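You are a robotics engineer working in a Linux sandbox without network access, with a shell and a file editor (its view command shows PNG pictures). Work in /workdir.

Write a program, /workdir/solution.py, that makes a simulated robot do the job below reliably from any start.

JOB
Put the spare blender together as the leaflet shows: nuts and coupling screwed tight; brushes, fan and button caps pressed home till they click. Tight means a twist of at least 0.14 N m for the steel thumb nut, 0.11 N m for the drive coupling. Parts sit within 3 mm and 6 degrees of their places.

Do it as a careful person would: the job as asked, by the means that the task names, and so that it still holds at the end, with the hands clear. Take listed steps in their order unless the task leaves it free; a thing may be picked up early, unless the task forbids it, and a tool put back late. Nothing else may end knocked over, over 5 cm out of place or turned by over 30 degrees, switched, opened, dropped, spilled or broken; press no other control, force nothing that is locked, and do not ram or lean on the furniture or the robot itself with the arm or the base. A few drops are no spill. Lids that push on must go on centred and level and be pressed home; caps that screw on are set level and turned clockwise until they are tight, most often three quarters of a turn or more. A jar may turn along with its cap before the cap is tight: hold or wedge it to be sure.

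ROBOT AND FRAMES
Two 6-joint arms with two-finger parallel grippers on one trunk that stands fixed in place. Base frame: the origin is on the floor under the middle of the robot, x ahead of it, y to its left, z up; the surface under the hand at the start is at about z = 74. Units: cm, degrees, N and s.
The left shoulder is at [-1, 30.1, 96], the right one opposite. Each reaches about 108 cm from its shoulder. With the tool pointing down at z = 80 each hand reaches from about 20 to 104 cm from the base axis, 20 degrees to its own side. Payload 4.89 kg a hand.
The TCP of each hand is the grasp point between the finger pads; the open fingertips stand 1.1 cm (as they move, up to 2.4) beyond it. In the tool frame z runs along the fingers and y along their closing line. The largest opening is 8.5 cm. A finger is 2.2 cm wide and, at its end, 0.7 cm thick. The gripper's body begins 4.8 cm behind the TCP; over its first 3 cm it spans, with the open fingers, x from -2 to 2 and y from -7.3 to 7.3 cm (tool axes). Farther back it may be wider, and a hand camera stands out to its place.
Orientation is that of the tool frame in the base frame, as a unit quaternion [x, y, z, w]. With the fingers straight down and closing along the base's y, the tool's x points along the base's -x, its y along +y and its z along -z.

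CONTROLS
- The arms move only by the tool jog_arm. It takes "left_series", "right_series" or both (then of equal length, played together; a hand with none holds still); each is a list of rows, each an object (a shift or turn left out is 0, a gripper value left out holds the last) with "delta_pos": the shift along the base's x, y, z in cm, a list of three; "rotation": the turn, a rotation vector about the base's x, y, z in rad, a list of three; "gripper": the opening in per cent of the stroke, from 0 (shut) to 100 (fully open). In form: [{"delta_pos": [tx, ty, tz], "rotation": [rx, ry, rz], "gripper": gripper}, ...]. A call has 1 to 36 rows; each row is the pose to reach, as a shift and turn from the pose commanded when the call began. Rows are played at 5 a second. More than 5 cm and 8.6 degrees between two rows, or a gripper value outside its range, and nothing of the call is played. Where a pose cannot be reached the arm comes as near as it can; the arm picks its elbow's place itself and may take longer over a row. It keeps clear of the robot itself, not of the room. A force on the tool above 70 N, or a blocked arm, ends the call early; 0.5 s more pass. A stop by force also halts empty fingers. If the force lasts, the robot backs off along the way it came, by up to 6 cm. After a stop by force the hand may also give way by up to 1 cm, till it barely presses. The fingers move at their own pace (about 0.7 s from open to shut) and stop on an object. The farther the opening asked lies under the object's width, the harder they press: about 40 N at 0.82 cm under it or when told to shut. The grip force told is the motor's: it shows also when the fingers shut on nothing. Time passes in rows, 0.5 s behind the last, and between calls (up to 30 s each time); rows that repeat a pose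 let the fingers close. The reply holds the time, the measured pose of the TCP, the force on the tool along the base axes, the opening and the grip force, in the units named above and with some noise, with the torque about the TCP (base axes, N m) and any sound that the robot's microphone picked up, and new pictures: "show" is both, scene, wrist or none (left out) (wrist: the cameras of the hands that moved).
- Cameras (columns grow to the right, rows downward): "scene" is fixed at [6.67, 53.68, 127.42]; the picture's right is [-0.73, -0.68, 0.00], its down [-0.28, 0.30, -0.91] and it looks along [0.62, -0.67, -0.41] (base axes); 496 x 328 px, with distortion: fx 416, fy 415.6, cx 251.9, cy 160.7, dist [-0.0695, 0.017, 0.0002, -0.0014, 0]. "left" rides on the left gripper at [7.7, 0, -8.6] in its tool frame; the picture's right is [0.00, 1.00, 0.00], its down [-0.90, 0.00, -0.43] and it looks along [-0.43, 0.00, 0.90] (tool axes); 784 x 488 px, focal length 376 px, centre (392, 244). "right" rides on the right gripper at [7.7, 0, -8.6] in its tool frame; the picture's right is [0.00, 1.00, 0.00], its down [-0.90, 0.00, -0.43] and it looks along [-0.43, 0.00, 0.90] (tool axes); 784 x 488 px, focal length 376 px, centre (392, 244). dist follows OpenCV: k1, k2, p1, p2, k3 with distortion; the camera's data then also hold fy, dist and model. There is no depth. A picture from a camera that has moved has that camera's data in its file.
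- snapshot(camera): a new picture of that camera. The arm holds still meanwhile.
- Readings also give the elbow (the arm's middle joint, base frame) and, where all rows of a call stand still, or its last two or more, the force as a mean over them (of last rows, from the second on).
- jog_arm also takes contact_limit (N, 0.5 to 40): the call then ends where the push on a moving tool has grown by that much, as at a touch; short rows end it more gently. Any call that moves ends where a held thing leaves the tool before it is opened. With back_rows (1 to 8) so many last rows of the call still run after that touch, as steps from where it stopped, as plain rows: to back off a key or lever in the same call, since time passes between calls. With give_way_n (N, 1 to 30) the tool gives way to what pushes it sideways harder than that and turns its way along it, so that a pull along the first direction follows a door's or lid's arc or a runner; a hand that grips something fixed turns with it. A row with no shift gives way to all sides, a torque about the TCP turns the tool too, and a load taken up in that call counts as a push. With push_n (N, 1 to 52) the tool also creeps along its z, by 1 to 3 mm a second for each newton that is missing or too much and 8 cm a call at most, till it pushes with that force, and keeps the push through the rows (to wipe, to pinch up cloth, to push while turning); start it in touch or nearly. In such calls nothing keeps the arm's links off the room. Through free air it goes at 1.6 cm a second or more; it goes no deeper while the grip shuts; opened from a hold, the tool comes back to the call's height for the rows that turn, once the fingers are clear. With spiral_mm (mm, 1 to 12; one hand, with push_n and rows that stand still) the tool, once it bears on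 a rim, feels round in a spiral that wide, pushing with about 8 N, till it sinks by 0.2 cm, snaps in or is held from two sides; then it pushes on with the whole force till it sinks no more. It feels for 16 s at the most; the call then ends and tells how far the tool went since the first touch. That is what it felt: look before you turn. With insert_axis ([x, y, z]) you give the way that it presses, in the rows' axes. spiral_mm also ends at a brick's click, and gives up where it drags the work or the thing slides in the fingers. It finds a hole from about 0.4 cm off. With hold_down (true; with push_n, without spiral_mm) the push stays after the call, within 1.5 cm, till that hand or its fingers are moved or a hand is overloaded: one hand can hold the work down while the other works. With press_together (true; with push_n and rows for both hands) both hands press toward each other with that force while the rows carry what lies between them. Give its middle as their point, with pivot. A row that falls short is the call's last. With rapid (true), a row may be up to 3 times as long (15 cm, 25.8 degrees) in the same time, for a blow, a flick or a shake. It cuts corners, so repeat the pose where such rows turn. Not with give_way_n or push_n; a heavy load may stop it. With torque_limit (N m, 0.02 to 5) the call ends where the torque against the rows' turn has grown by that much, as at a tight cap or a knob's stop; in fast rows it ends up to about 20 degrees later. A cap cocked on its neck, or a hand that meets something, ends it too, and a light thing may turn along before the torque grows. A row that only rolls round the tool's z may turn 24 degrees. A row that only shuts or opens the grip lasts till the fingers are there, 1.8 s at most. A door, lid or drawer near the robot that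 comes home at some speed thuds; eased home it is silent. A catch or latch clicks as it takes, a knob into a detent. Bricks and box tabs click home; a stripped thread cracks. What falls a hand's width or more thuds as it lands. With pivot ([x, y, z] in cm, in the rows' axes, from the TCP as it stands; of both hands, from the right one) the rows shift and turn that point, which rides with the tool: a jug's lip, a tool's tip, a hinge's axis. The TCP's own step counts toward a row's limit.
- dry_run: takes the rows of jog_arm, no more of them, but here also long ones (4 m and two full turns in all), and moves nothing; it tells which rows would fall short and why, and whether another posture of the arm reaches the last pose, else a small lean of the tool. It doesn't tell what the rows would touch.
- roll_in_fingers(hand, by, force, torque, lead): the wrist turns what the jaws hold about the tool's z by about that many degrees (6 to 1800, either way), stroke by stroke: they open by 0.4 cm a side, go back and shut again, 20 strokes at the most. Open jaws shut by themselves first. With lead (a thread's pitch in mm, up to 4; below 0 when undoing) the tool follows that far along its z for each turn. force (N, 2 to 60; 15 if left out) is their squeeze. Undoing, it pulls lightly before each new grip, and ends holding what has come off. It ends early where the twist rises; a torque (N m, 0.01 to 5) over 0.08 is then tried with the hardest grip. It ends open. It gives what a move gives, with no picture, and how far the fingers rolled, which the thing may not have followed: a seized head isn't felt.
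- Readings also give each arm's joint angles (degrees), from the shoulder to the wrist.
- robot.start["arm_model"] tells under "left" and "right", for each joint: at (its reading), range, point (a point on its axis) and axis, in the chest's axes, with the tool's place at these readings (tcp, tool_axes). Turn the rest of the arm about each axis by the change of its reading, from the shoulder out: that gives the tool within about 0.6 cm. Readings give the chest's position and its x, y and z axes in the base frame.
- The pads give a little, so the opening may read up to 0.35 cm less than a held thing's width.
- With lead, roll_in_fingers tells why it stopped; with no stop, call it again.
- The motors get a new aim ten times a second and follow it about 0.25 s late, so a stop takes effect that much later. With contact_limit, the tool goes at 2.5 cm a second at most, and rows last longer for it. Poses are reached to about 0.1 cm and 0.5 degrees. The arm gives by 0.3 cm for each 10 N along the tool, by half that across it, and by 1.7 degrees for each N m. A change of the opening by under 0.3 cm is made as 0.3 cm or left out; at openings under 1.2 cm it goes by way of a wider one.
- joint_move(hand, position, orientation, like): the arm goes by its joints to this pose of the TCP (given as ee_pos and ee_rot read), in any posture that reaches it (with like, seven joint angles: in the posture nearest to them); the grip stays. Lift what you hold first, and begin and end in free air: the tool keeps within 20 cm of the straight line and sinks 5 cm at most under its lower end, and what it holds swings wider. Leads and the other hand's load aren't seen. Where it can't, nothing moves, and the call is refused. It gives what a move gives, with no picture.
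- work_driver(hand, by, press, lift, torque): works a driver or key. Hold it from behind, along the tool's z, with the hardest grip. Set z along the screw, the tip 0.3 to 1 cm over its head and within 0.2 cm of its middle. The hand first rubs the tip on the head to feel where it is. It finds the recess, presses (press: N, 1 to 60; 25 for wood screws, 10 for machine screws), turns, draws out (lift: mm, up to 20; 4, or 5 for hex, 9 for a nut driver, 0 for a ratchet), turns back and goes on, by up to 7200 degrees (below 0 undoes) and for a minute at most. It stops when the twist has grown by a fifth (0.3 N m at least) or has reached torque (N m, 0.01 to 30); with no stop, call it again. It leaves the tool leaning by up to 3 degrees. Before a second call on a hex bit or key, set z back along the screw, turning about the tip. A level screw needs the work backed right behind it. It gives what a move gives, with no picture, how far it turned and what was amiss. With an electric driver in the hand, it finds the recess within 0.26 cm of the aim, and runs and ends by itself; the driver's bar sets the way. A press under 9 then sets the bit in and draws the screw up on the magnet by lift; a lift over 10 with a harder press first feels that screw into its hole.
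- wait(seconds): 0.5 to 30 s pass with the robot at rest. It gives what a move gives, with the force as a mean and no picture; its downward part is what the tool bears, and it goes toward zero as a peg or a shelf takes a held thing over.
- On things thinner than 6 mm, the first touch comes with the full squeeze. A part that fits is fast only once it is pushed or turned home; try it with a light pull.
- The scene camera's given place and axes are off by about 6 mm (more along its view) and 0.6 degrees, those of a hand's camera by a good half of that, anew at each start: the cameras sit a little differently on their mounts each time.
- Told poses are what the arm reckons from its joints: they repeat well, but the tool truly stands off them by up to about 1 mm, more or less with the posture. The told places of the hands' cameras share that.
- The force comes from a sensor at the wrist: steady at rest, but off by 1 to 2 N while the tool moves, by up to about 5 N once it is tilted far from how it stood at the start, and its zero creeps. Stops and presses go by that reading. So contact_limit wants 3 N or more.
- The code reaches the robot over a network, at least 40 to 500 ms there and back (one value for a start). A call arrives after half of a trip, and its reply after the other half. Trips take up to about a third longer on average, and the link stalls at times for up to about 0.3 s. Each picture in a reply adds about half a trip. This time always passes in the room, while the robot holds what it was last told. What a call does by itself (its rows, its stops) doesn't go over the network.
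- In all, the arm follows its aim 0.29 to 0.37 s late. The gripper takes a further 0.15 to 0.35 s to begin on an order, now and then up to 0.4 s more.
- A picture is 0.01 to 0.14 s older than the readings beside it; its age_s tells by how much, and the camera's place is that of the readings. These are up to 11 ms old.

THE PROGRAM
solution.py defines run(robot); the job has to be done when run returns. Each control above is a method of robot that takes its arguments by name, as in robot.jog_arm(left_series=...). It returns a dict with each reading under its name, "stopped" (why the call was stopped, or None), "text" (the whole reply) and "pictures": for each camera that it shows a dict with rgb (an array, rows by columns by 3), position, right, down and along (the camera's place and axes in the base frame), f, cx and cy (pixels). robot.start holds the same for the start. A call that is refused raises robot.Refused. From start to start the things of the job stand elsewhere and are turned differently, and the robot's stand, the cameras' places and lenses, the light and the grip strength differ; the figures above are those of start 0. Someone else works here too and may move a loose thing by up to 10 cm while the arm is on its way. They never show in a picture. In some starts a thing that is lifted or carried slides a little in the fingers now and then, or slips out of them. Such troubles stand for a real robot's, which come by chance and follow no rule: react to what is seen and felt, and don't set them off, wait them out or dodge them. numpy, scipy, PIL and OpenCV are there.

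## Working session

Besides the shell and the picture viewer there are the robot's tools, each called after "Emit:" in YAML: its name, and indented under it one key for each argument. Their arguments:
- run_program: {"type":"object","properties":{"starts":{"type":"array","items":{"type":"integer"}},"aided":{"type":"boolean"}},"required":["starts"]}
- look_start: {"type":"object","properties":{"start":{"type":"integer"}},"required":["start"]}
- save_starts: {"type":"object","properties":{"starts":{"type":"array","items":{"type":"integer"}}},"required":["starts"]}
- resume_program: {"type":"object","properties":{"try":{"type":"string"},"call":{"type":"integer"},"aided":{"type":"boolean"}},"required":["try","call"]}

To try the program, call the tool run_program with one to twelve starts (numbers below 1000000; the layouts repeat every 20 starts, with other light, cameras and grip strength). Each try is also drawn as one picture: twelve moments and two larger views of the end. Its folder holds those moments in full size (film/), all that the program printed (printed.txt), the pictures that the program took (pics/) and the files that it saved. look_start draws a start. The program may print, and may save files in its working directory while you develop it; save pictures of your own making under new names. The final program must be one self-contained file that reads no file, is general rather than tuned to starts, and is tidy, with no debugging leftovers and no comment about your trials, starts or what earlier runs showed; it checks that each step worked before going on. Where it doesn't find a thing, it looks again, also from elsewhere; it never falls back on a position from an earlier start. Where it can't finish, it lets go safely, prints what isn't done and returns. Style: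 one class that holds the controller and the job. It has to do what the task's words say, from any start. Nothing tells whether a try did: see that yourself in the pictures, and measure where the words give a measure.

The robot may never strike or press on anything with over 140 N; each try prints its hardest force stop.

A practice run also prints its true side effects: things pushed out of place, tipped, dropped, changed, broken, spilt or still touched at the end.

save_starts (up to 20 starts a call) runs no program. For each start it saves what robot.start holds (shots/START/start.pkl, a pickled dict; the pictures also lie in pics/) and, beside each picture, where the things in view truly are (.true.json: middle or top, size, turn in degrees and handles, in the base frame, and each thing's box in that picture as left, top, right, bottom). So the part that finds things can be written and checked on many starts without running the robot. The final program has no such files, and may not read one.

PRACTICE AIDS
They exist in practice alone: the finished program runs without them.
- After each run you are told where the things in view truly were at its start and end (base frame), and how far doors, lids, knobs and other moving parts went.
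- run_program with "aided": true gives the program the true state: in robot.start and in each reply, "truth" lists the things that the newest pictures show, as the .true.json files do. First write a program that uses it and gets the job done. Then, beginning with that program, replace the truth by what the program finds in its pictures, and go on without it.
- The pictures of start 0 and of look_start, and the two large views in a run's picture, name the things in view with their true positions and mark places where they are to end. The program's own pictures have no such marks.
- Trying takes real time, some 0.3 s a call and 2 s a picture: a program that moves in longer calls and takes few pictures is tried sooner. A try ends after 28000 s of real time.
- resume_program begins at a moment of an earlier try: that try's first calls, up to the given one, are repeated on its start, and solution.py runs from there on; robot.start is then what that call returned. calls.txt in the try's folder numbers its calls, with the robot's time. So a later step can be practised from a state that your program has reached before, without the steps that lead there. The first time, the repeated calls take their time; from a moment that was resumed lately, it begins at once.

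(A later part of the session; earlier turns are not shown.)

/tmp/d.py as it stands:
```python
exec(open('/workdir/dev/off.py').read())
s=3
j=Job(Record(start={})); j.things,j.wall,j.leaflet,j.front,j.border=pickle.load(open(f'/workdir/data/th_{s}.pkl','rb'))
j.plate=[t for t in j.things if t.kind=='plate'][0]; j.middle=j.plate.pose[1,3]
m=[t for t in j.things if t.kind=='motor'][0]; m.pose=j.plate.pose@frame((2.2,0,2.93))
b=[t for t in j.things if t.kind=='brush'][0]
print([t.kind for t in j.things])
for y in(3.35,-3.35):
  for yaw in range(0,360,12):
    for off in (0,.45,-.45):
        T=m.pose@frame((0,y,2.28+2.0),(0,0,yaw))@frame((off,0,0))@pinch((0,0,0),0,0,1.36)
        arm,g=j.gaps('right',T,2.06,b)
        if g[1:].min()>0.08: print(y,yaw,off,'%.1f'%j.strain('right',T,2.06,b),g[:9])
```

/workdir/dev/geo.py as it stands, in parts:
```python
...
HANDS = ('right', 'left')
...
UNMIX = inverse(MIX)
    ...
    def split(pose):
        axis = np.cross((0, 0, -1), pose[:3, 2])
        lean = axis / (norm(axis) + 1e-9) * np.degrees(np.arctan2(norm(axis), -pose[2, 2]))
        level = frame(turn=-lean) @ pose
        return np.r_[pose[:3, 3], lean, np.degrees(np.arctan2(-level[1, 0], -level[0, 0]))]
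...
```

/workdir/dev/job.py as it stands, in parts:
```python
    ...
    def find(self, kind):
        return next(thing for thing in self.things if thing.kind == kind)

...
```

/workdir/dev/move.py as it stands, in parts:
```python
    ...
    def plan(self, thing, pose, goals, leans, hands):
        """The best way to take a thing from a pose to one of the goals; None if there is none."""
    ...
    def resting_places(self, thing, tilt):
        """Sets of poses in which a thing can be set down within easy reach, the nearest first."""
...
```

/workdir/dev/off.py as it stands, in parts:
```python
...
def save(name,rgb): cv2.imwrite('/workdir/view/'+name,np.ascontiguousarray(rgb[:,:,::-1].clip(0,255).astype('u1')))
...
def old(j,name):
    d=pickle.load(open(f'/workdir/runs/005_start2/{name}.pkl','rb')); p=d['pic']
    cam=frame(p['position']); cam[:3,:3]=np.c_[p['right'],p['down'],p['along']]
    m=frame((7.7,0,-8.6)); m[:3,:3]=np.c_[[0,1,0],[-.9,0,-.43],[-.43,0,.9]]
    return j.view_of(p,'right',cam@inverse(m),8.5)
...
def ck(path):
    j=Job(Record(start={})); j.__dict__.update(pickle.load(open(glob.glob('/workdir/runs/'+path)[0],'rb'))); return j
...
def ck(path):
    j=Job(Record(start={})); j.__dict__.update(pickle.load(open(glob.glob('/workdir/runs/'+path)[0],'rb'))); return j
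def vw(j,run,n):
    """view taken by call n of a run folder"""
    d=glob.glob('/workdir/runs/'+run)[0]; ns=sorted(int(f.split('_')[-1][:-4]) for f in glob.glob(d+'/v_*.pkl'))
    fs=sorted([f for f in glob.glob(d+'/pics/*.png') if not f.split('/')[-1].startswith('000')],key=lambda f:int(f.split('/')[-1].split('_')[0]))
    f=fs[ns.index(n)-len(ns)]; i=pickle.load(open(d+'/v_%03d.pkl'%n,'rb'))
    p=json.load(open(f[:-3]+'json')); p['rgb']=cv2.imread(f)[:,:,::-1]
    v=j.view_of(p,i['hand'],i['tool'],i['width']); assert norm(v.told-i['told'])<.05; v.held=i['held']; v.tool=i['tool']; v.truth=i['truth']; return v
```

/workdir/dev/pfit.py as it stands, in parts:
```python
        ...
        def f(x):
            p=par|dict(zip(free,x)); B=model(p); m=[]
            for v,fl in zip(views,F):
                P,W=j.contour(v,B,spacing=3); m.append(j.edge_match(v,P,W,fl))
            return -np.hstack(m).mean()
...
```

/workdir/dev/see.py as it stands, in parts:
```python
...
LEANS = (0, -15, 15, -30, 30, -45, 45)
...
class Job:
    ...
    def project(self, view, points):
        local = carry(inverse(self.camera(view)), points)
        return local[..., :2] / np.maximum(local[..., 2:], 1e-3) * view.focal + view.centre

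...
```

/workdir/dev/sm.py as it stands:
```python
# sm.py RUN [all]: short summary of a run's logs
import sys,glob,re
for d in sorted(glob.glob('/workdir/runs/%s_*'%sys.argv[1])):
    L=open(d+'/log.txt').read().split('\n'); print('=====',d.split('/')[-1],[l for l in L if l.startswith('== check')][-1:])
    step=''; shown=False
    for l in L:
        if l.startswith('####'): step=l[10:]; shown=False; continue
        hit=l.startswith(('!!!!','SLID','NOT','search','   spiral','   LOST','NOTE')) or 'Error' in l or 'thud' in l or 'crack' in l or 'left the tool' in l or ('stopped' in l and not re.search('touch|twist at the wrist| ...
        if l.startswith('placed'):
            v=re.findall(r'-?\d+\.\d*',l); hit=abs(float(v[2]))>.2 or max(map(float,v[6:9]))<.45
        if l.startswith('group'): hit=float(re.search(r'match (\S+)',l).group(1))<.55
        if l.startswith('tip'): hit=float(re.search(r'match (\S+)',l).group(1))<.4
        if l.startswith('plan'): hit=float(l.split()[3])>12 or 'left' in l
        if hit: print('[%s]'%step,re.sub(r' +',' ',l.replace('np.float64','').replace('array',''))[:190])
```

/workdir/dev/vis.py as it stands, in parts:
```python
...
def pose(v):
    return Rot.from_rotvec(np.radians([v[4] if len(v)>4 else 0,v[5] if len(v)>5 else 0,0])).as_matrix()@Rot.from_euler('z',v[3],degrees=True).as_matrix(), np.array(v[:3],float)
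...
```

```bash
cd /workdir; python3 dev/sm.py 022 | grep -v "^\[.*search" | cut -c1-200 | head -150; ls runs/022_start33 | grep ck_ | tr '\n' ' '
```

```text
===== 022_start33 ['== checkpoint 619 t 1043.2 cpu 136']
[0 mount] NOTE dropped mount from [53.53 -9.99 76.48]
[0 mount] NOTE OK mount same [49.05 -7.94 73.94]
[0 mount] NOTE TRUTH held [([49.0, -8.0, 77.2], 0), ([63.3, -1.8, 74.7], 0), ([78.5, -7.1, 74.7], 0), ([76.7, -0.9, 74.7], 0)] est [49.04 -7.98 77.14]
[0 coupling] NOTE dropped coupling from [ 55.83 -27.76 79.41]
[0 coupling] NOTE OK coupling same [ 53. -30.13 73.93]
[0 coupling] NOTE TRUTH held [([53.0, -30.2, 77.5], 0)] est [ 53. -30.19 77.07]
[0 red]  #153 jog_arm heard: thud
[0 red] NOTE dropped red from [ 52.03 -17.25 83.54]
[0 red] NOTE OK red same [ 51.05 -17.32 73.99]
[0 red] NOTE TRUTH held [] est [ 51.02 -17.3 77.08]
[0 brush] plan brush right 12.63 relay [68.63 -2.93 75.22] tool z [-0.4 0.58 -0.71] x [-0.69 0.15 -0.71] #178 t 277
[0 brush] NOTE dropped brush from [68.78 -3.98 83.83]
[0 brush] !!!! the brush is not where it was #230 t 359
[0 brush] plan brush right 41.34 relay [52.69 -6.5 74.68] tool z [ 0. -0. -1.] x [-1. -0. -0.] #238 t 371
[0 brush] plan brush right 13.68 relay [68.67 -2.89 75.23] tool z [-0.71 0. -0.71] x [-0.69 0.14 -0.71] #263 t 414
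[0 brush] NOTE OK brush other [68.75 -2.92 74.41]
[0 brush] NOTE TRUTH held [([65.2, -0.6, 74.7], 90), ([68.7, -2.9, 78.4], 0)] est [68.72 -2.94 78.4 ]
[0 nut]  #327 jog_arm heard: thud
[0 nut] NOTE dropped nut from [ 61.95 -28.22 83.44]
[0 nut] NOTE OK nut same [ 61.37 -29.12 74.01]
[0 nut] NOTE TRUTH held [([61.4, -29.1, 77.5], 0), ([61.0, -51.1, 75.0], 0)] est [ 61.43 -29.15 77.53]
[0 capacitor] NOTE dropped capacitor from [71.16 4.28 79.55]
[0 capacitor] plan capacitor right 46.67 relay [70.41 9.38 74.79] tool z [ 0.38 -0.33 -0.87] x [-0.7 -0.7 -0.1] #374 t 599
[0 capacitor] NOTE OK capacitor same [69.09 10.62 73.89]
[0 capacitor] NOTE TRUTH held [([69.2, 10.6, 78.1], 0)] est [69.22 10.61 77.93]
[0 seal] NOTE dropped seal from [71.82 13.12 80.52]
[0 seal] !!!! the fingers met something over the seal #483 t 791
[0 seal] !!!! the fingers met something over the seal #500 t 828
[0 seal] !!!! the fingers met something over the seal #517 t 866
[0 seal] !!!! the fingers met something over the seal #534 t 903
[0 seal] !!!! the fingers met something over the seal #557 t 947
[0 seal] NOTE FAIL seal RuntimeError('gave up')
[0 seal]  else: raise RuntimeError('gave up')
[0 seal] RuntimeError: gave up
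[0 fan] NOTE dropped fan from [ 82.1 -19.55 76.52]
[0 fan] NOTE OK fan same [ 83.34 -19.53 74.02]
[0 fan] NOTE TRUTH held [([83.3, -19.6, 77.2], 0)] est [ 83.29 -19.56 77.19]
[0 green] NOTE dropped green from [ 48.34 -21.87 83.5 ]
[0 green] !!!! no hand can get at the green #619 t 1043
[0 green] !!!! no hand can get at the green #619 t 1043
[0 green] !!!! no hand can get at the green #619 t 1043
[0 green] !!!! no hand can get at the green #619 t 1043
[0 green] !!!! no hand can get at the green #619 t 1043
[0 green] NOTE FAIL green RuntimeError('gave up')
[0 green]  else: raise RuntimeError('gave up')
[0 green] RuntimeError: gave up
===== 022_start34 ['== checkpoint 472 t 846.0 cpu 65']
[0 red] NOTE FAIL red RuntimeError('the blue is not to be seen')
[0 red]  raise RuntimeError(f'the {thing.kind} is not to be seen')
[0 red] RuntimeError: the blue is not to be seen
[0 seal] NOTE dropped seal from [58.31 -1.3 77.67]
[0 seal] NOTE OK seal same [58.01 4.53 74.18]
[0 seal] NOTE TRUTH held [([57.9, 4.6, 76.9], 0)] est [57.89 4.56 77.1 ]
[0 fan] NOTE dropped fan from [ 60.83 -36.01 79.71]
[0 fan] !!!! the fan is not where it was #148 t 246
[0 fan] NOTE OK fan same [ 61.98 -38.34 74.23]
[0 fan] NOTE TRUTH held [([61.9, -38.3, 77.2], 0)] est [ 61.93 -38.31 77.48]
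[0 mount] NOTE dropped mount from [ 43.69 -14.84 76.6 ]
[0 mount] NOTE OK mount other [ 34.23 -21.99 74.12]
[0 mount] NOTE TRUTH held [([56.1, 11.3, 74.7], 0), ([34.1, -21.9, 77.2], 0), ([41.5, -15.3, 74.7], 180), ([59.9, 9.4, 74.7], 0)] est [ 34.18 -21.91 77.31]
[0 brush]  #253 jog_arm heard: thud
[0 brush] NOTE dropped brush from [58.71 -8.76 84.05]
[0 brush] NOTE OK brush same [58.74 -7.78 74.61]
[0 brush] NOTE TRUTH held [([58.6, -7.7, 78.4], 0), ([53.8, -6.7, 74.7], 90)] est [58.68 -7.77 78.58]
[0 green] NOTE dropped green from [ 52.5 -43.04 77.09]
[0 green] NOTE OK green same [ 50.81 -48.8 74.18]
[0 green] NOTE TRUTH held [] est [ 50.75 -48.68 77.2 ]
[0 capacitor]  #349 jog_arm heard: thud, thud
[0 capacitor] NOTE dropped capacitor from [71.38 11.4 85.56]
[0 capacitor] plan capacitor left 54.68 relay [ 80.37 -24.75 74.79] tool z [ 0.04 -0.5 -0.87] x [-0. -0.87 0.5 ] #361 t 634
[0 capacitor] plan capacitor right 12.69 relay [46.79 -9.75 74. ] tool z [ 0.5 -0. -0.87] x [ 0.05 -0.5 0.87] #386 t 687
[0 capacitor] NOTE OK capacitor same [46.82 -9.63 74.03]
[0 capacitor] NOTE TRUTH held [([46.6, -9.6, 78.1], 0)] est [46.86 -9.63 78.12]
[0 coupling] NOTE dropped coupling from [ 73.2 -31.5 79.61]
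[0 coupling] NOTE OK coupling same [ 75.14 -32.67 74.15]
[0 coupling] NOTE TRUTH held [([75.0, -32.6, 77.5], 0)] est [ 75.1 -32.65 77.31]
[0 nut]  #490 jog_arm heard: thud
[0 nut] NOTE dropped nut from [ 70.25 -17.5 83.65]
[0 nut] NOTE OK nut same [ 71.24 -17.19 74.18]
[0 nut] NOTE TRUTH held [([71.2, -17.1, 77.5], 0)] est [ 71.23 -17.18 77.68]
===== 022_start35 ['== checkpoint 459 t 862.9 cpu 109']
[0 coupling] NOTE dropped coupling from [ 77.49 -22.53 79.5 ]
[0 coupling] plan coupling right 40.45 relay [ 84.22 -21.02 75.49] tool z [-0. 0. -1.] x [-0.71 0.71 0. ] #72 t 124
[0 coupling]  LOST #80 p [ 79.55 -21.7 76.58] F [ 0. -0.4 0.3] T [0.06, -0.01, 0.01] w 2.0 g 40.8
[0 coupling] !!!! the coupling is not in the fingers #80 t 146
[0 coupling] plan coupling right 40.46 relay [ 84.22 -21.02 75.49] tool z [-0. 0. -1.] x [-0.71 0.71 0. ] #81 t 148
[0 coupling] !!!! the coupling is not where it was #83 t 154
[0 coupling] NOTE OK coupling same [ 74.13 -22.27 74.05]
[0 coupling] NOTE TRUTH held [([74.1, -22.3, 77.5], 0)] est [ 74.09 -22.25 77.28]
[0 brush] SLID [-0.13 0.01 0.27] [-0.03 0.01 0.01] #126 t 252
[0 brush] NOTE FAIL brush RuntimeError('the brush is not where it was')
[0 brush]  raise RuntimeError(f'the {thing.kind} is not where it was')
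[0 brush] RuntimeError: the brush is not where it was
[0 capacitor] NOTE dropped capacitor from [74.63 -8.43 76.55]
[0 capacitor] NOTE OK capacitor same [75.45 -7.8 74.06]
[0 capacitor] NOTE TRUTH held [([75.4, -7.8, 78.0], 0)] est [75.48 -7.8 78.1 ]
[0 capacitor]  #176 jog_arm stopped in row 9: the held thing left the tool
[0 capacitor] NOTE FAIL capacitor RuntimeError('the right hand was stopped on its way')
[0 capacitor]  raise RuntimeError(f'the {hand} hand was stopped on its way')
[0 capacitor] RuntimeError: the right hand was stopped on its way
[0 nut] NOTE dropped nut from [ 77.47 -27.41 79.62]
[0 nut] NOTE OK nut same [ 79.63 -29.08 74.04]
[0 nut] NOTE TRUTH held [([82.7, -35.2, 75.0], 0), ([79.6, -29.0, 77.5], 0)] est [ 79.59 -29.06 77.54]
[0 green] NOTE dropped green from [ 60.15 -33.51 79.53]
[0 green] NOTE OK green same [ 58.67 -39.41 74. ]
[0 green] NOTE TRUTH held [] est [ 58.72 -39.37 77.1 ]
[0 seal] NOTE dropped seal from [53.91 -3.26 76.53]
[0 seal] NOTE OK seal same [51.96 -0.57 74.1 ]
[0 seal] NOTE TRUTH held [([51.9, -0.5, 77.0], 0)] est [51.93 -0.53 77.04]
[0 mount]  #335 jog_arm heard: thud
[0 mount] NOTE dropped mount from [ 52.42 -13.7 83.62]
[0 mount] NOTE OK mount same [ 51.46 -13.46 74.02]
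[0 mount] NOTE TRUTH held [([64.4, 12.0, 74.7], 0), ([60.4, 12.3, 74.7], 0), ([51.4, -13.4, 77.1], 0), ([47.2, 14.7, 74.7], 0)] est [ 51.48 -13.46 77.14]
[0 fan] NOTE dropped fan from [ 70.87 -32.4 76.55]
[0 fan] !!!! the fan is not where it was #379 t 724
[0 fan] NOTE OK fan same [ 70.78 -34.73 74.1 ]
[0 fan] NOTE TRUTH held [([70.8, -34.7, 77.2], 0)] est [ 70.7 -34.65 77.27]
[0 red]  #449 jog_arm heard: thud
[0 red] NOTE dropped red from [ 50.16 -33.89 83.47]
[0 red] !!!! no hand can get at the red #459 t 863
[0 red] !!!! no hand can get at the red #459 t 863
[0 red] !!!! no hand can get at the red #459 t 863
[0 red] !!!! no hand can get at the red #459 t 863
[0 red] !!!! no hand can get at the red #459 t 863
[0 red] NOTE FAIL red RuntimeError('gave up')
[0 red]  else: raise RuntimeError('gave up')
[0 red] RuntimeError: gave up
===== 022_start36 ['== checkpoint 92 t 197.4 cpu 42']
[0 red] NOTE dropped red from [ 58.59 -35.69 79.47]
[0 red] plan red left 17.91 relay [ 40.02 -20.25 74. ] tool z [ 0.71 -0.05 -0.71] x [-0.47 -0.53 0.71] #68 t 125
[0 red] !!!! the left hand fell short #72 t 148
[0 red] plan red left 17.91 relay [ 40.02 -20.25 74. ] tool z [ 0.71 -0.05 -0.71] x [-0.47 -0.53 0.71] #72 t 148
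[0 red] !!!! the left hand fell short #75 t 156
[0 red] plan red left 17.91 relay [ 40.02 -20.25 74. ] tool z [ 0.71 -0.05 -0.71] x [-0.47 -0.53 0.71] #75 t 156
[0 red] !!!! the left hand fell short #78 t 164
[0 red] plan red left 17.91 relay [ 40.02 -20.25 74. ] tool z [ 0.71 -0.05 -0.71] x [-0.47 -0.53 0.71] #78 t 164
[0 red] !!!! the left hand fell short #81 t 172
[0 red] plan red left 17.91 relay [ 40.02 -20.25 74. ] tool z [ 0.71 -0.05 -0.71] x [-0.47 -0.53 0.71] #81 t 172
[0 red] !!!! the left hand fell short #84 t 181
[0 red] NOTE FAIL red RuntimeError('gave up')
[0 red]  else: raise RuntimeError('gave up')
[0 red] RuntimeError: gave up
[0 mount] NOTE FAIL mount RuntimeError('the left hand fell short')
[0 mount]  raise RuntimeError(f'the {hand} hand fell short')
[0 mount] RuntimeError: the left hand fell short
[0 green] NOTE FAIL green RuntimeError('the left hand fell short')
[0 green]  raise RuntimeError(f'the {hand} hand fell short')
[0 green] RuntimeError: the left hand fell short
[0 nut] NOTE FAIL nut RuntimeError('the left hand fell short')
ck_102.pkl ck_130.pkl ck_178.pkl ck_230.pkl ck_315.pkl ck_349.pkl ck_364.pkl ck_42.pkl ck_438.pkl ck_464.pkl ck_483.pkl ck_500.pkl ck_517.pkl ck_534.pkl ck_557.pkl ck_591.pkl ck_611.pkl ck_619.pkl ck_64.pkl ck_87.pkl 
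```

```bash
cd /workdir; python3 dev/sm.py 021 | grep -E "=====|!!!!|LOST|SLID|left the tool" | cut -c1-170; cat /tmp/sv.py; cat /tmp/b.py
```

```text
===== 021_start25 ['== checkpoint 852 t 1958.2 cpu 93']
[4 motor] SLID [ 0.04 -0.06 0.01] [ 0.74 -0.09 0.26] #167 t 285
[8 capacitor] SLID [ 0. 0.01 -0.18] [-0.04 0.03 0. ] #372 t 661
[9 board] SLID [0. 0.01 0.31] [-0.07 -0. -0. ] #424 t 741
[9 board] !!!! the board does not go home #433 t 756
[13 nut] SLID [-0. 0.01 0.24] [ 0.01 0.01 -0. ] #615 t 1268
===== 021_start26 ['== checkpoint 274 t 469.5 cpu 46']
[5 brush] SLID [ 0.25 0.01 -0.24] [-0. 0.01 0.01] #213 t 352
[5 brush] !!!! the brush does not go home #286 t 496
[5 brush] !!!! the right hand fell short #289 t 502
[5 brush] SLID [0. 0. 0.48] [-0. 0.01 0. ] #291 t 504
[5 brush] !!!! the right hand fell short #292 t 506
[5 brush] !!!! the right hand fell short #293 t 508
[5 brush] !!!! the right hand fell short #296 t 511
[5 brush] !!!! the right hand fell short #297 t 513
[5 brush] !!!! the right hand fell short #300 t 517
[5 brush] !!!! the right hand fell short #301 t 518
===== 021_start27 ['== checkpoint 791 t 1829.0 cpu 92']
[3 mount] SLID [ 0. -0. 0.15] [-0. 0. 0.] #143 t 244
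[5 brush] SLID [-0.21 0. 0.22] [-0. -0.02 0. ] #204 t 350
[5 brush] SLID [ 0. -0. 0.15] [0. 0.01 0. ] #227 t 391
[8 capacitor] SLID [-0. -0. 0.16] [ 0. -0.04 0. ] #373 t 647
[17 blue] SLID [-0. 0. -0.17] [0. 0.02 0. ] #714 t 1685
===== 021_start28 ['== checkpoint 822 t 2093.2 cpu 108']
[1 mount]  LOST #72 p [ 57.28 -13.08 76.68] F [-0.3 0.2 0.7] T [-0.03, -0.05, -0.01] w 1.12 g 0.1
[1 mount] !!!! the mount is not in the fingers #72 t 146
[1 mount] !!!! the mount is not where it was #75 t 156
[4 motor] SLID [-0.01 -0.02 0.24] [-0.7 -0.31 -0.16] #181 t 360
===== 021_start29 ['== checkpoint 853 t 1845.2 cpu 93']
[5 brush] SLID [ 0.18 0. -0.2 ] [-0. 0.01 -0. ] #203 t 335
[6 brush] SLID [-0.14 -0.01 0.09] [ 0.02 -0.01 0.01] #288 t 478
===== 021_start30 ['== checkpoint 809 t 2088.2 cpu 101']
[5 brush] SLID [-0.11 0.02 0.12] [-0.05 0.01 0.02] #197 t 390
[10 housing] SLID [-0.01 0. 0.17] [-0.01 -0.33 -0.14] #417 t 830
===== 021_start31 ['== checkpoint 732 t 1723.4 cpu 93']
[5 brush] SLID [-0.37 0. 0.36] [ 0. -0. 0.01] #179 t 310
[7 fan] SLID [ 0. 0. -0.17] [0.01 0. 0. ] #272 t 478
[8 capacitor] SLID [-0. -0.01 0.15] [ 0. -0.01 0. ] #298 t 527
===== 021_start32 ['== checkpoint 914 t 2318.9 cpu 106']
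[1 mount] SLID [0. 0. 0.16] [-0. -0.01 0. ] #86 t 181
[4 motor] SLID [-0.15 0.04 -0.09] [ 0.66 -0.2 0.35] #186 t 367
[18 yellow] SLID [-0. -0.01 -0.17] [ 0.01 0.01 -0. ] #717 t 1934
[19 red] SLID [-0. -0.01 -0.2 ] [0.01 0. 0. ] #801 t 2102
[19 red] !!!! the red does not go home #829 t 2153
[19 red] SLID [ 0. -0.01 0.8 ] [-0. 0.03 -0. ] #870 t 2231
[19 red] !!!! the red does not go home #893 t 2276
exec(open('/workdir/dev/off.py').read())
import sys
Job.log=lambda s,*a: None
out=[]
def note(s,kind,found): out.append((kind,[round(float(f.score),2) for f in found[:KINDS[kind].count+1]]))
Job.note=note
for s in map(int,sys.argv[1:]):
    t0=time.time(); j,vs,truth=load(s); out.clear()
    ch=j.chart(vs,*AREA)
    bare,table=j.table_on(ch); j.things=[]
    sc=[]
    for kind in ('deck','plate'):
        f=j.seek(vs,ch,kind,[0],1,table); sc.append([round(float(x.score),2) for x in f[:2]]); j.plate=j.add(kind,f[0].pose)
    j.find_bounds(ch,bare); j.find_parts(vs,ch)
    err=[]
    for t in truth:
        k=NAMES.get(t['name'])
        if k:
            d=min((norm(carry(x.pose,bounds(SHAPES[k])[0])[:2]-t['centre'][:2]) for x in j.things if x.kind==k),default=99)
            if d>.6: err.append((k,round(d,1)))
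    low=min((v[KINDS[k].count-1] if len(v)>=KINDS[k].count else 0,k) for k,v in out)
    mar=min(((v[KINDS[k].count-1]-v[KINDS[k].count]).__round__(2),k) for k,v in out if len(v)>KINDS[k].count)
    print(s,len(j.things),'deck/plate',sc,'err',err,'low',low,'margin',mar,'%.0fs'%(time.time()-t0),flush=True)
exec(open('/workdir/dev/off.py').read())
Job.log=lambda s,*a: print(*a)
for path in ('020_start23/ck_242.pkl','020_start24/ck_232.pkl'):
    j=ck(path); st=STEPS[6]; seat=j.find('motor').pose@st.seat
    t=[t for t in j.things if t.kind=='brush' and not t.seat][0]
    goals=[seat@spin(y) for y in range(0,360,12)]
    for k in range(4):
        t0=time.time(); p=j.next_move(t,goals)
        if not p: print('none'); break
        print(p.hand,p.strain,p.width,p.goal[:3,3],p.goal[:3,2],(t.pose@inverse(p.hold))[:3,2],time.time()-t0)
        if p.goals is goals: break
        t.pose=raised(p.goal,-.85*(p.goal[2,2]>.9))
j=ck('020_start21/ck_458.pkl'); t=j.find('housing'); goals=[j.plate.pose@STEPS[10].seat@spin(y) for y in (0,180)]
p=j.next_move(t,goals); print(p.hand,p.strain,p.goal[:3,3],p.goals is goals)
j.load=Record(hand=p.hand,thing=t,hold=p.hold,width=p.width)
start=raised(t.pose@inverse(p.hold),2.5); j.tool=lambda h:start; j.width=lambda h:.4
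j.follow=lambda h,path,o: print(np.array([q[:3,3] for q in path])[::2].T)
j.travel(p.hand,raised(p.goal@inverse(p.hold),14.6))
```

```bash
cd /workdir; grep -A12 "dropped green" runs/022_start33/log.txt | cut -c1-260; cat > /tmp/c.py <<'E'
exec(open('/workdir/dev/off.py').read())
Job.log=lambda s,*a: print(*a)
j=ck('022_start33/ck_619.pkl'); t=j.find('green'); print(t.pose, t.lost)
stands=list(j.resting_places(t,0))
for places in list(j.resting_places(t,90))[:8]:
    a=[j.plan(t,places[0],s,LEANS,['right']) for s in stands[:2]]
    b=j.plan(t,t.pose,places,LEANS,HANDS)
    print(places[0][:3,3],places[0][:3,2],[x and round(x.strain,1) for x in a],b and b.strain)
E
python3 /tmp/c.py
```

```text
NOTE dropped green from [ 48.34 -21.87  83.5 ]
== checkpoint 611 t 1033.0 cpu 79
stances green [(0.77, 0.88, 0.67, 1, -168), (0.78, 0.9, 0.67, -1, 10), (0.78, 0.89, 0.67, 1, -153), (0.52, 0.47, 0.58, 0, -2), (0.51, 0.46, 0.58, 0, 8), (0.51, 0.44, 0.58, 0, -11)]
stances green [(0.78, 0.9, 0.66, -1, -13), (0.78, 0.9, 0.67, -1, -1), (0.78, 0.89, 0.67, 1, -152), (0.52, 0.47, 0.58, 0, -4), (0.52, 0.45, 0.58, 0, -10), (0.51, 0.45, 0.58, 0, 8)]
stances green [(0.43, 0.25, 0.58, 0, -38), (0.78, 0.91, 0.67, -1, 4), (0.78, 0.89, 0.67, 1, -157), (0.52, 0.46, 0.59, 0, 4), (0.51, 0.45, 0.58, 0, 7), (0.51, 0.31, 0.66, 0, 100)]
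search green False None [(np.float64(0.78), array([ 39.44, -23.41,  74.69]), np.float64(-1.0)), (np.float64(0.78), array([ 39.43, -23.41,  74.69]), np.float64(-1.0)), (np.float64(0.78), array([ 39.43, -23.41,  74.69]), np.float64(-1.0))]
   TRUTH []
!!!! no hand can get at the green #619 t 1043
!!!! no hand can get at the green #619 t 1043
!!!! no hand can get at the green #619 t 1043
!!!! no hand can get at the green #619 t 1043
!!!! no hand can get at the green #619 t 1043
NOTE FAIL green RuntimeError('gave up')
[[ -1.     0.     0.    39.44]
 [  0.     1.     0.   -23.41]
 [ -0.     0.    -1.    75.28]
 [  0.     0.     0.     1.  ]] False
[ 39.93 -17.5   75.02] [1. 0. 0.] [np.float64(2.5), np.float64(2.5)] None
[ 40.1  -17.92  75.02] [0.71 0.71 0.  ] [np.float64(2.5), np.float64(2.5)] None
[ 40.52 -18.09  75.02] [0. 1. 0.] [np.float64(2.5), np.float64(2.5)] None
[ 40.94 -17.92  75.02] [-0.71  0.71  0.  ] [np.float64(2.5), np.float64(2.5)] None
[ 41.11 -17.5   75.02] [-1.  0.  0.] [None, None] None
[ 40.94 -17.08  75.02] [-0.71 -0.71  0.  ] [None, None] None
[ 40.52 -16.91  75.02] [-0. -1.  0.] [np.float64(3.3), np.float64(3.3)] None
[ 40.1  -17.08  75.02] [ 0.71 -0.71  0.  ] [np.float64(2.7), np.float64(2.8)] None
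```

```bash
cd /workdir; for s in 33 35 37; do ls runs/022_start$s | grep -v -E "^(ck_|v_|[0-9]+_)" | tr '\n' ' '; echo; done; grep -i -E "green|red" runs/022_start33/printed.txt | cut -c1-300 | head; grep -A8 "dropped red" runs/022_start35/log.txt runs/022_start37/log.txt | cut -c1-260; ls runs/022_start33/v_6*
```

```text
calls.txt film film.png log.txt pics printed.txt solution.py 
calls.txt film film.png log.txt pics printed.txt solution.py 
calls.txt film film.png log.txt pics printed.txt solution.py 
runs/022_start35/log.txt:NOTE dropped red from [ 50.16 -33.89  83.47]
runs/022_start35/log.txt-== checkpoint 451 t 852.0 cpu 69
runs/022_start35/log.txt-stances red [(0.77, 0.86, 0.7, 1, 152), (0.78, 0.86, 0.7, -1, -28), (0.78, 0.86, 0.71, 1, 137), (0.57, 0.39, 0.72, 0, 139), (0.57, 0.39, 0.72, 0, 113), (0.56, 0.38, 0.74, 0, 97)]
runs/022_start35/log.txt-stances red [(0.78, 0.87, 0.7, -1, -24), (0.78, 0.86, 0.71, 1, 133), (0.78, 0.86, 0.7, -1, -27), (0.58, 0.4, 0.72, 0, 138), (0.56, 0.38, 0.74, 0, 100), (0.56, 0.37, 0.72, 0, 122)]
runs/022_start35/log.txt-stances red [(0.47, 0.29, 0.64, 0, -133), (0.78, 0.89, 0.7, -1, -22), (0.78, 0.89, 0.7, 1, 148), (0.51, 0.42, 0.6, 0, -84), (0.5, 0.38, 0.59, 0, -13), (0.5, 0.38, 0.6, 0, 2)]
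runs/022_start35/log.txt-search red False None [(np.float64(0.78), array([ 50.56, -36.76,  74.71]), np.float64(-1.0)), (np.float64(0.78), array([ 50.57, -36.76,  74.71]), np.float64(1.0)), (np.float64(0.78), array([ 50.56, -36.76,  74.71]), np.float64(-1.0))]
runs/022_start35/log.txt-   TRUTH []
runs/022_start35/log.txt-!!!! no hand can get at the red #459 t 863
runs/022_start35/log.txt-!!!! no hand can get at the red #459 t 863
--
runs/022_start37/log.txt:NOTE dropped red from [ 69.75 -30.68  79.52]
runs/022_start37/log.txt-plan red right 0.45 direct [ 76.21 -16.93  80.01] tool z [ 0.  0. -1.] x [-1. -0. -0.] #132 t 231
runs/022_start37/log.txt-seen red [ 69.47 -32.17  74.02] [ 0.02 -0.54 -0.  ] [0. 0. 0.] match 0.04 paint 0.00 spread [0.76 1.62 1.49]
runs/022_start37/log.txt-!!!! the red is not where it was #134 t 235
runs/022_start37/log.txt-== checkpoint 134 t 235.0 cpu 24
runs/022_start37/log.txt-stances red [(0.77, 0.85, 0.72, 1, -176), (0.77, 0.87, 0.71, -1, 15), (0.77, 0.86, 0.72, 1, -157), (0.55, 0.37, 0.73, 0, -125), (0.55, 0.37, 0.73, 0, -131), (0.53, 0.32, 0.75, 0, -155)]
runs/022_start37/log.txt-stances red [(0.77, 0.85, 0.72, -1, 6), (0.77, 0.87, 0.71, -1, 19), (0.77, 0.86, 0.72, 1, -159), (0.55, 0.36, 0.75, 0, -84), (0.55, 0.35, 0.75, 0, -133), (0.54, 0.34, 0.76, 0, -118)]
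runs/022_start37/log.txt-stances red [(0.45, 0.28, 0.62, 0, 125), (0.77, 0.87, 0.71, -1, 18), (0.77, 0.86, 0.72, 1, -161), (0.54, 0.34, 0.75, 0, -123), (0.53, 0.33, 0.76, 0, -78), (0.52, 0.32, 0.76, 0, -103)]
runs/022_start37/log.txt-search red False None [(np.float64(0.77), array([ 67.4 , -27.07,  74.67]), np.float64(-1.0)), (np.float64(0.77), array([ 67.4 , -27.07,  74.68]), np.float64(-1.0)), (np.float64(0.77), array([ 67.4 , -27.07,  74.68]), np.float64(-1.0))]
runs/022_start33/v_605.pkl
runs/022_start33/v_613.pkl
runs/022_start33/v_615.pkl
runs/022_start33/v_617.pkl
runs/022_start33/v_619.pkl
```

```bash
cd /workdir; cat > /tmp/c.py <<'E'
exec(open('/workdir/dev/off.py').read())
Job.log=lambda s,*a: print(*a)
rows=[]
for run,c,kind in (('022_start33',619,'green'),('022_start35',459,'red'),('022_start37',None,'red')):
    d='/workdir/runs/'+run
    if c is None: c=142
    cks=sorted(int(f.split('_')[-1][:-4]) for f in glob.glob(d+'/ck_*.pkl')); cc=min(k for k in cks if k>=c)
    j=ck(run+'/ck_%d.pkl'%cc); t=j.find(kind); print(cc,t.pose[:3,3],t.pose[2,2])
    ns=[n for n in sorted(int(f.split('_')[-1][:-4]) for f in glob.glob(d+'/v_*.pkl')) if n<=c][-4:]
    row=[]
    for n in ns:
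        v=vw(j,run,n); u=j.project(v,t.pose[:3,3]).round().astype(int)
        im=np.pad((v.mixed@UNMIX),((40,40),(40,40),(0,0)))
        u=np.clip(u,0,(783,487))
        row.append(cv2.resize(im[u[1]+10:u[1]+70,u[0]+10:u[0]+70],None,fx=4,fy=4,interpolation=cv2.INTER_CUBIC))
    rows.append(np.hstack(row))
save('c.png',np.vstack(rows))
E
python3 /tmp/c.py
```

```text
619 [ 39.44 -23.41  75.28] -0.9999999984715965
459 [ 50.56 -36.76  75.3 ] -0.9999999870338828
142 [ 67.4  -27.07  75.26] -0.9999999933285157
```

View /workdir/view/c.png

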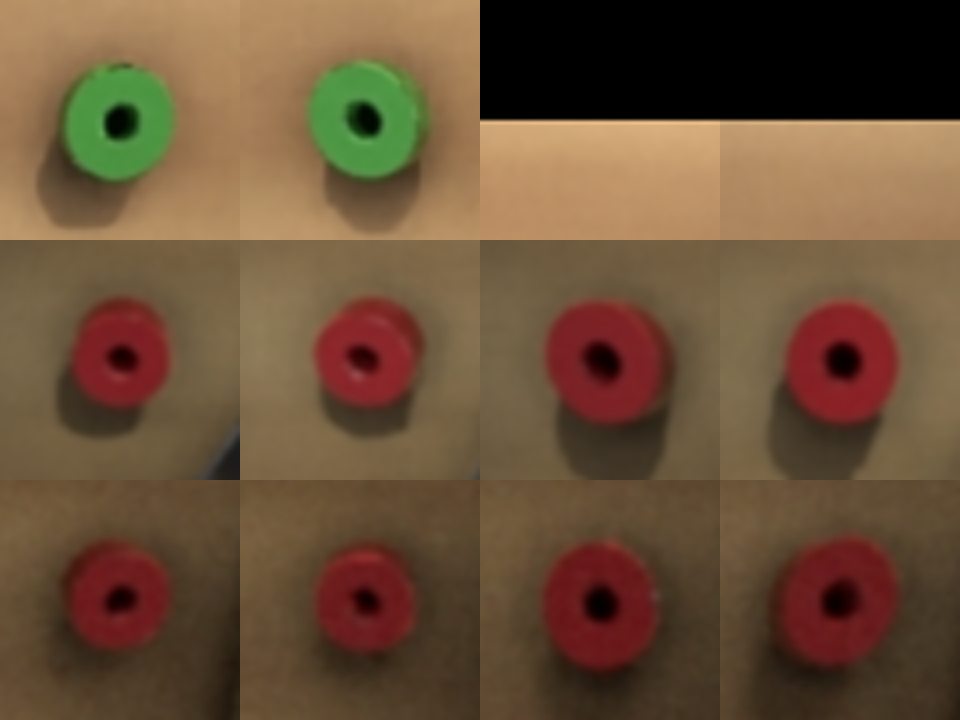

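```bash
cd /workdir; grep -n -A14 "dropped coupling" runs/022_start35/log.txt | cut -c1-230; cat > /tmp/c.py <<'E'
exec(open('/workdir/dev/off.py').read())
Job.log=lambda s,*a: print(*a)
def crop(j,run,n,p,R=50,z=2.4):
    v=vw(j,run,n); u=j.project(v,np.array(p)).round().astype(int)
    im=np.pad((v.mixed@UNMIX),((R,R),(R,R),(0,0))); u=np.clip(u,0,(783,487))
    im=cv2.resize(im[u[1]:u[1]+2*R,u[0]:u[0]+2*R],(240,240),interpolation=cv2.INTER_CUBIC)
    return 255*(im.clip(0)/255)**.6
run='022_start35'; d='/workdir/runs/'+run
ns=sorted(int(f.split('_')[-1][:-4]) for f in glob.glob(d+'/v_*.pkl')); print(ns[:45])
j=ck(run+'/ck_42.pkl') if os.path.exists(d+'/ck_42.pkl') else ck(run+'/'+sorted(os.path.basename(f) for f in glob.glob(d+'/ck_4?.pkl'))[0])
p0=j.find('coupling').pose[:3,3]+(0,0,1)
a=[n for n in ns if 42<n<58][:2]; b=[n for n in ns if 64<n<80][-4:]; c=[n for n in ns if 90<n<104][:2]
print(a,b,c)
ims=[crop(j,run,n,p0) for n in a]+[crop(j,run,n,(74.1,-22.3,75)) for n in c]
ims2=[crop(j,run,n,(79.5,-21.7,75.4)) for n in b]
save('c.png',np.vstack([np.hstack(ims),np.hstack(ims2)]))
E
python3 /tmp/c.py
```

```text
28:NOTE dropped coupling from [ 77.49 -22.53  79.5 ]
29-plan coupling right 0.21 direct [ 66.24 -17.01  80.05] tool z [-0.  0. -1.] x [-1.  0. -0.] #68 t 116
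30-seen coupling [ 79.37 -21.96  74.02] [0.98 0.98 0.01] [-0. -0.  0.] match 0.22 paint 0.27 spread [0.7  0.45 1.27]
31-stances coupling [(0.23, 0.11, 0.3, 1, -20), (0.57, 0.58, 0.51, 0, 45), (0.57, 0.58, 0.51, 0, -134), (0.56, 0.58, 0.51, 0, -134), (0.45, 0.3, 0.47, 1, -51), (0.45, 0.25, 0.53, 0, -158)]
32-seen coupling [ 79.08 -22.16  75.46] [0.69 0.79 1.45] [ 0.02 -0.02  1.62] match 0.58 paint 0.51 spread [0.14 0.1  0.29]
33-plan coupling right 40.45 relay [ 84.22 -21.02  75.49] tool z [-0.  0. -1.] x [-0.71  0.71  0.  ] #72 t 124
34-seen coupling [ 79.13 -22.02  75.28] [ 0.05  0.14 -0.18] [ 0.01 -0.01 -1.2 ] match 0.42 paint 0.45 spread [0.29 0.54 1.07]
35-seen coupling [ 79.11 -22.2   75.48] [ 0.03 -0.04  0.02] [-0.    0.   -0.13] match 0.50 paint 0.50 spread [0.11 0.13 0.32]
36-   grip #80 p [-0.   -0.02  0.01] F [ 0.  -0.4  0.3] T [0.06, -0.01, 0.01] w 2.0 g 40.8
37-   LOST #80 p [ 79.55 -21.7   76.58] F [ 0.  -0.4  0.3] T [0.06, -0.01, 0.01] w 2.0 g 40.8
38-!!!! the coupling is not in the fingers #80 t 146
39-plan coupling right 40.46 relay [ 84.22 -21.02  75.49] tool z [-0.  0. -1.] x [-0.71  0.71  0.  ] #81 t 148
40-seen coupling [ 79.92 -21.39  75.48] [0.81 0.81 0.  ] [0. 0. 0.] match 0.01 paint 0.00 spread [5.  5.  1.5]
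41-!!!! the coupling is not where it was #83 t 154
42-== checkpoint 83 t 153.5 cpu 25
[3, 5, 7, 9, 11, 14, 16, 18, 20, 22, 24, 26, 28, 30, 32, 34, 36, 38, 40, 42, 44, 46, 62, 70, 72, 74, 76, 83, 85, 87, 89, 91, 93, 95, 99, 101, 107, 109, 111, 113, 123, 126, 139, 141, 143]
[44, 46] [70, 72, 74, 76] [91, 93]
```

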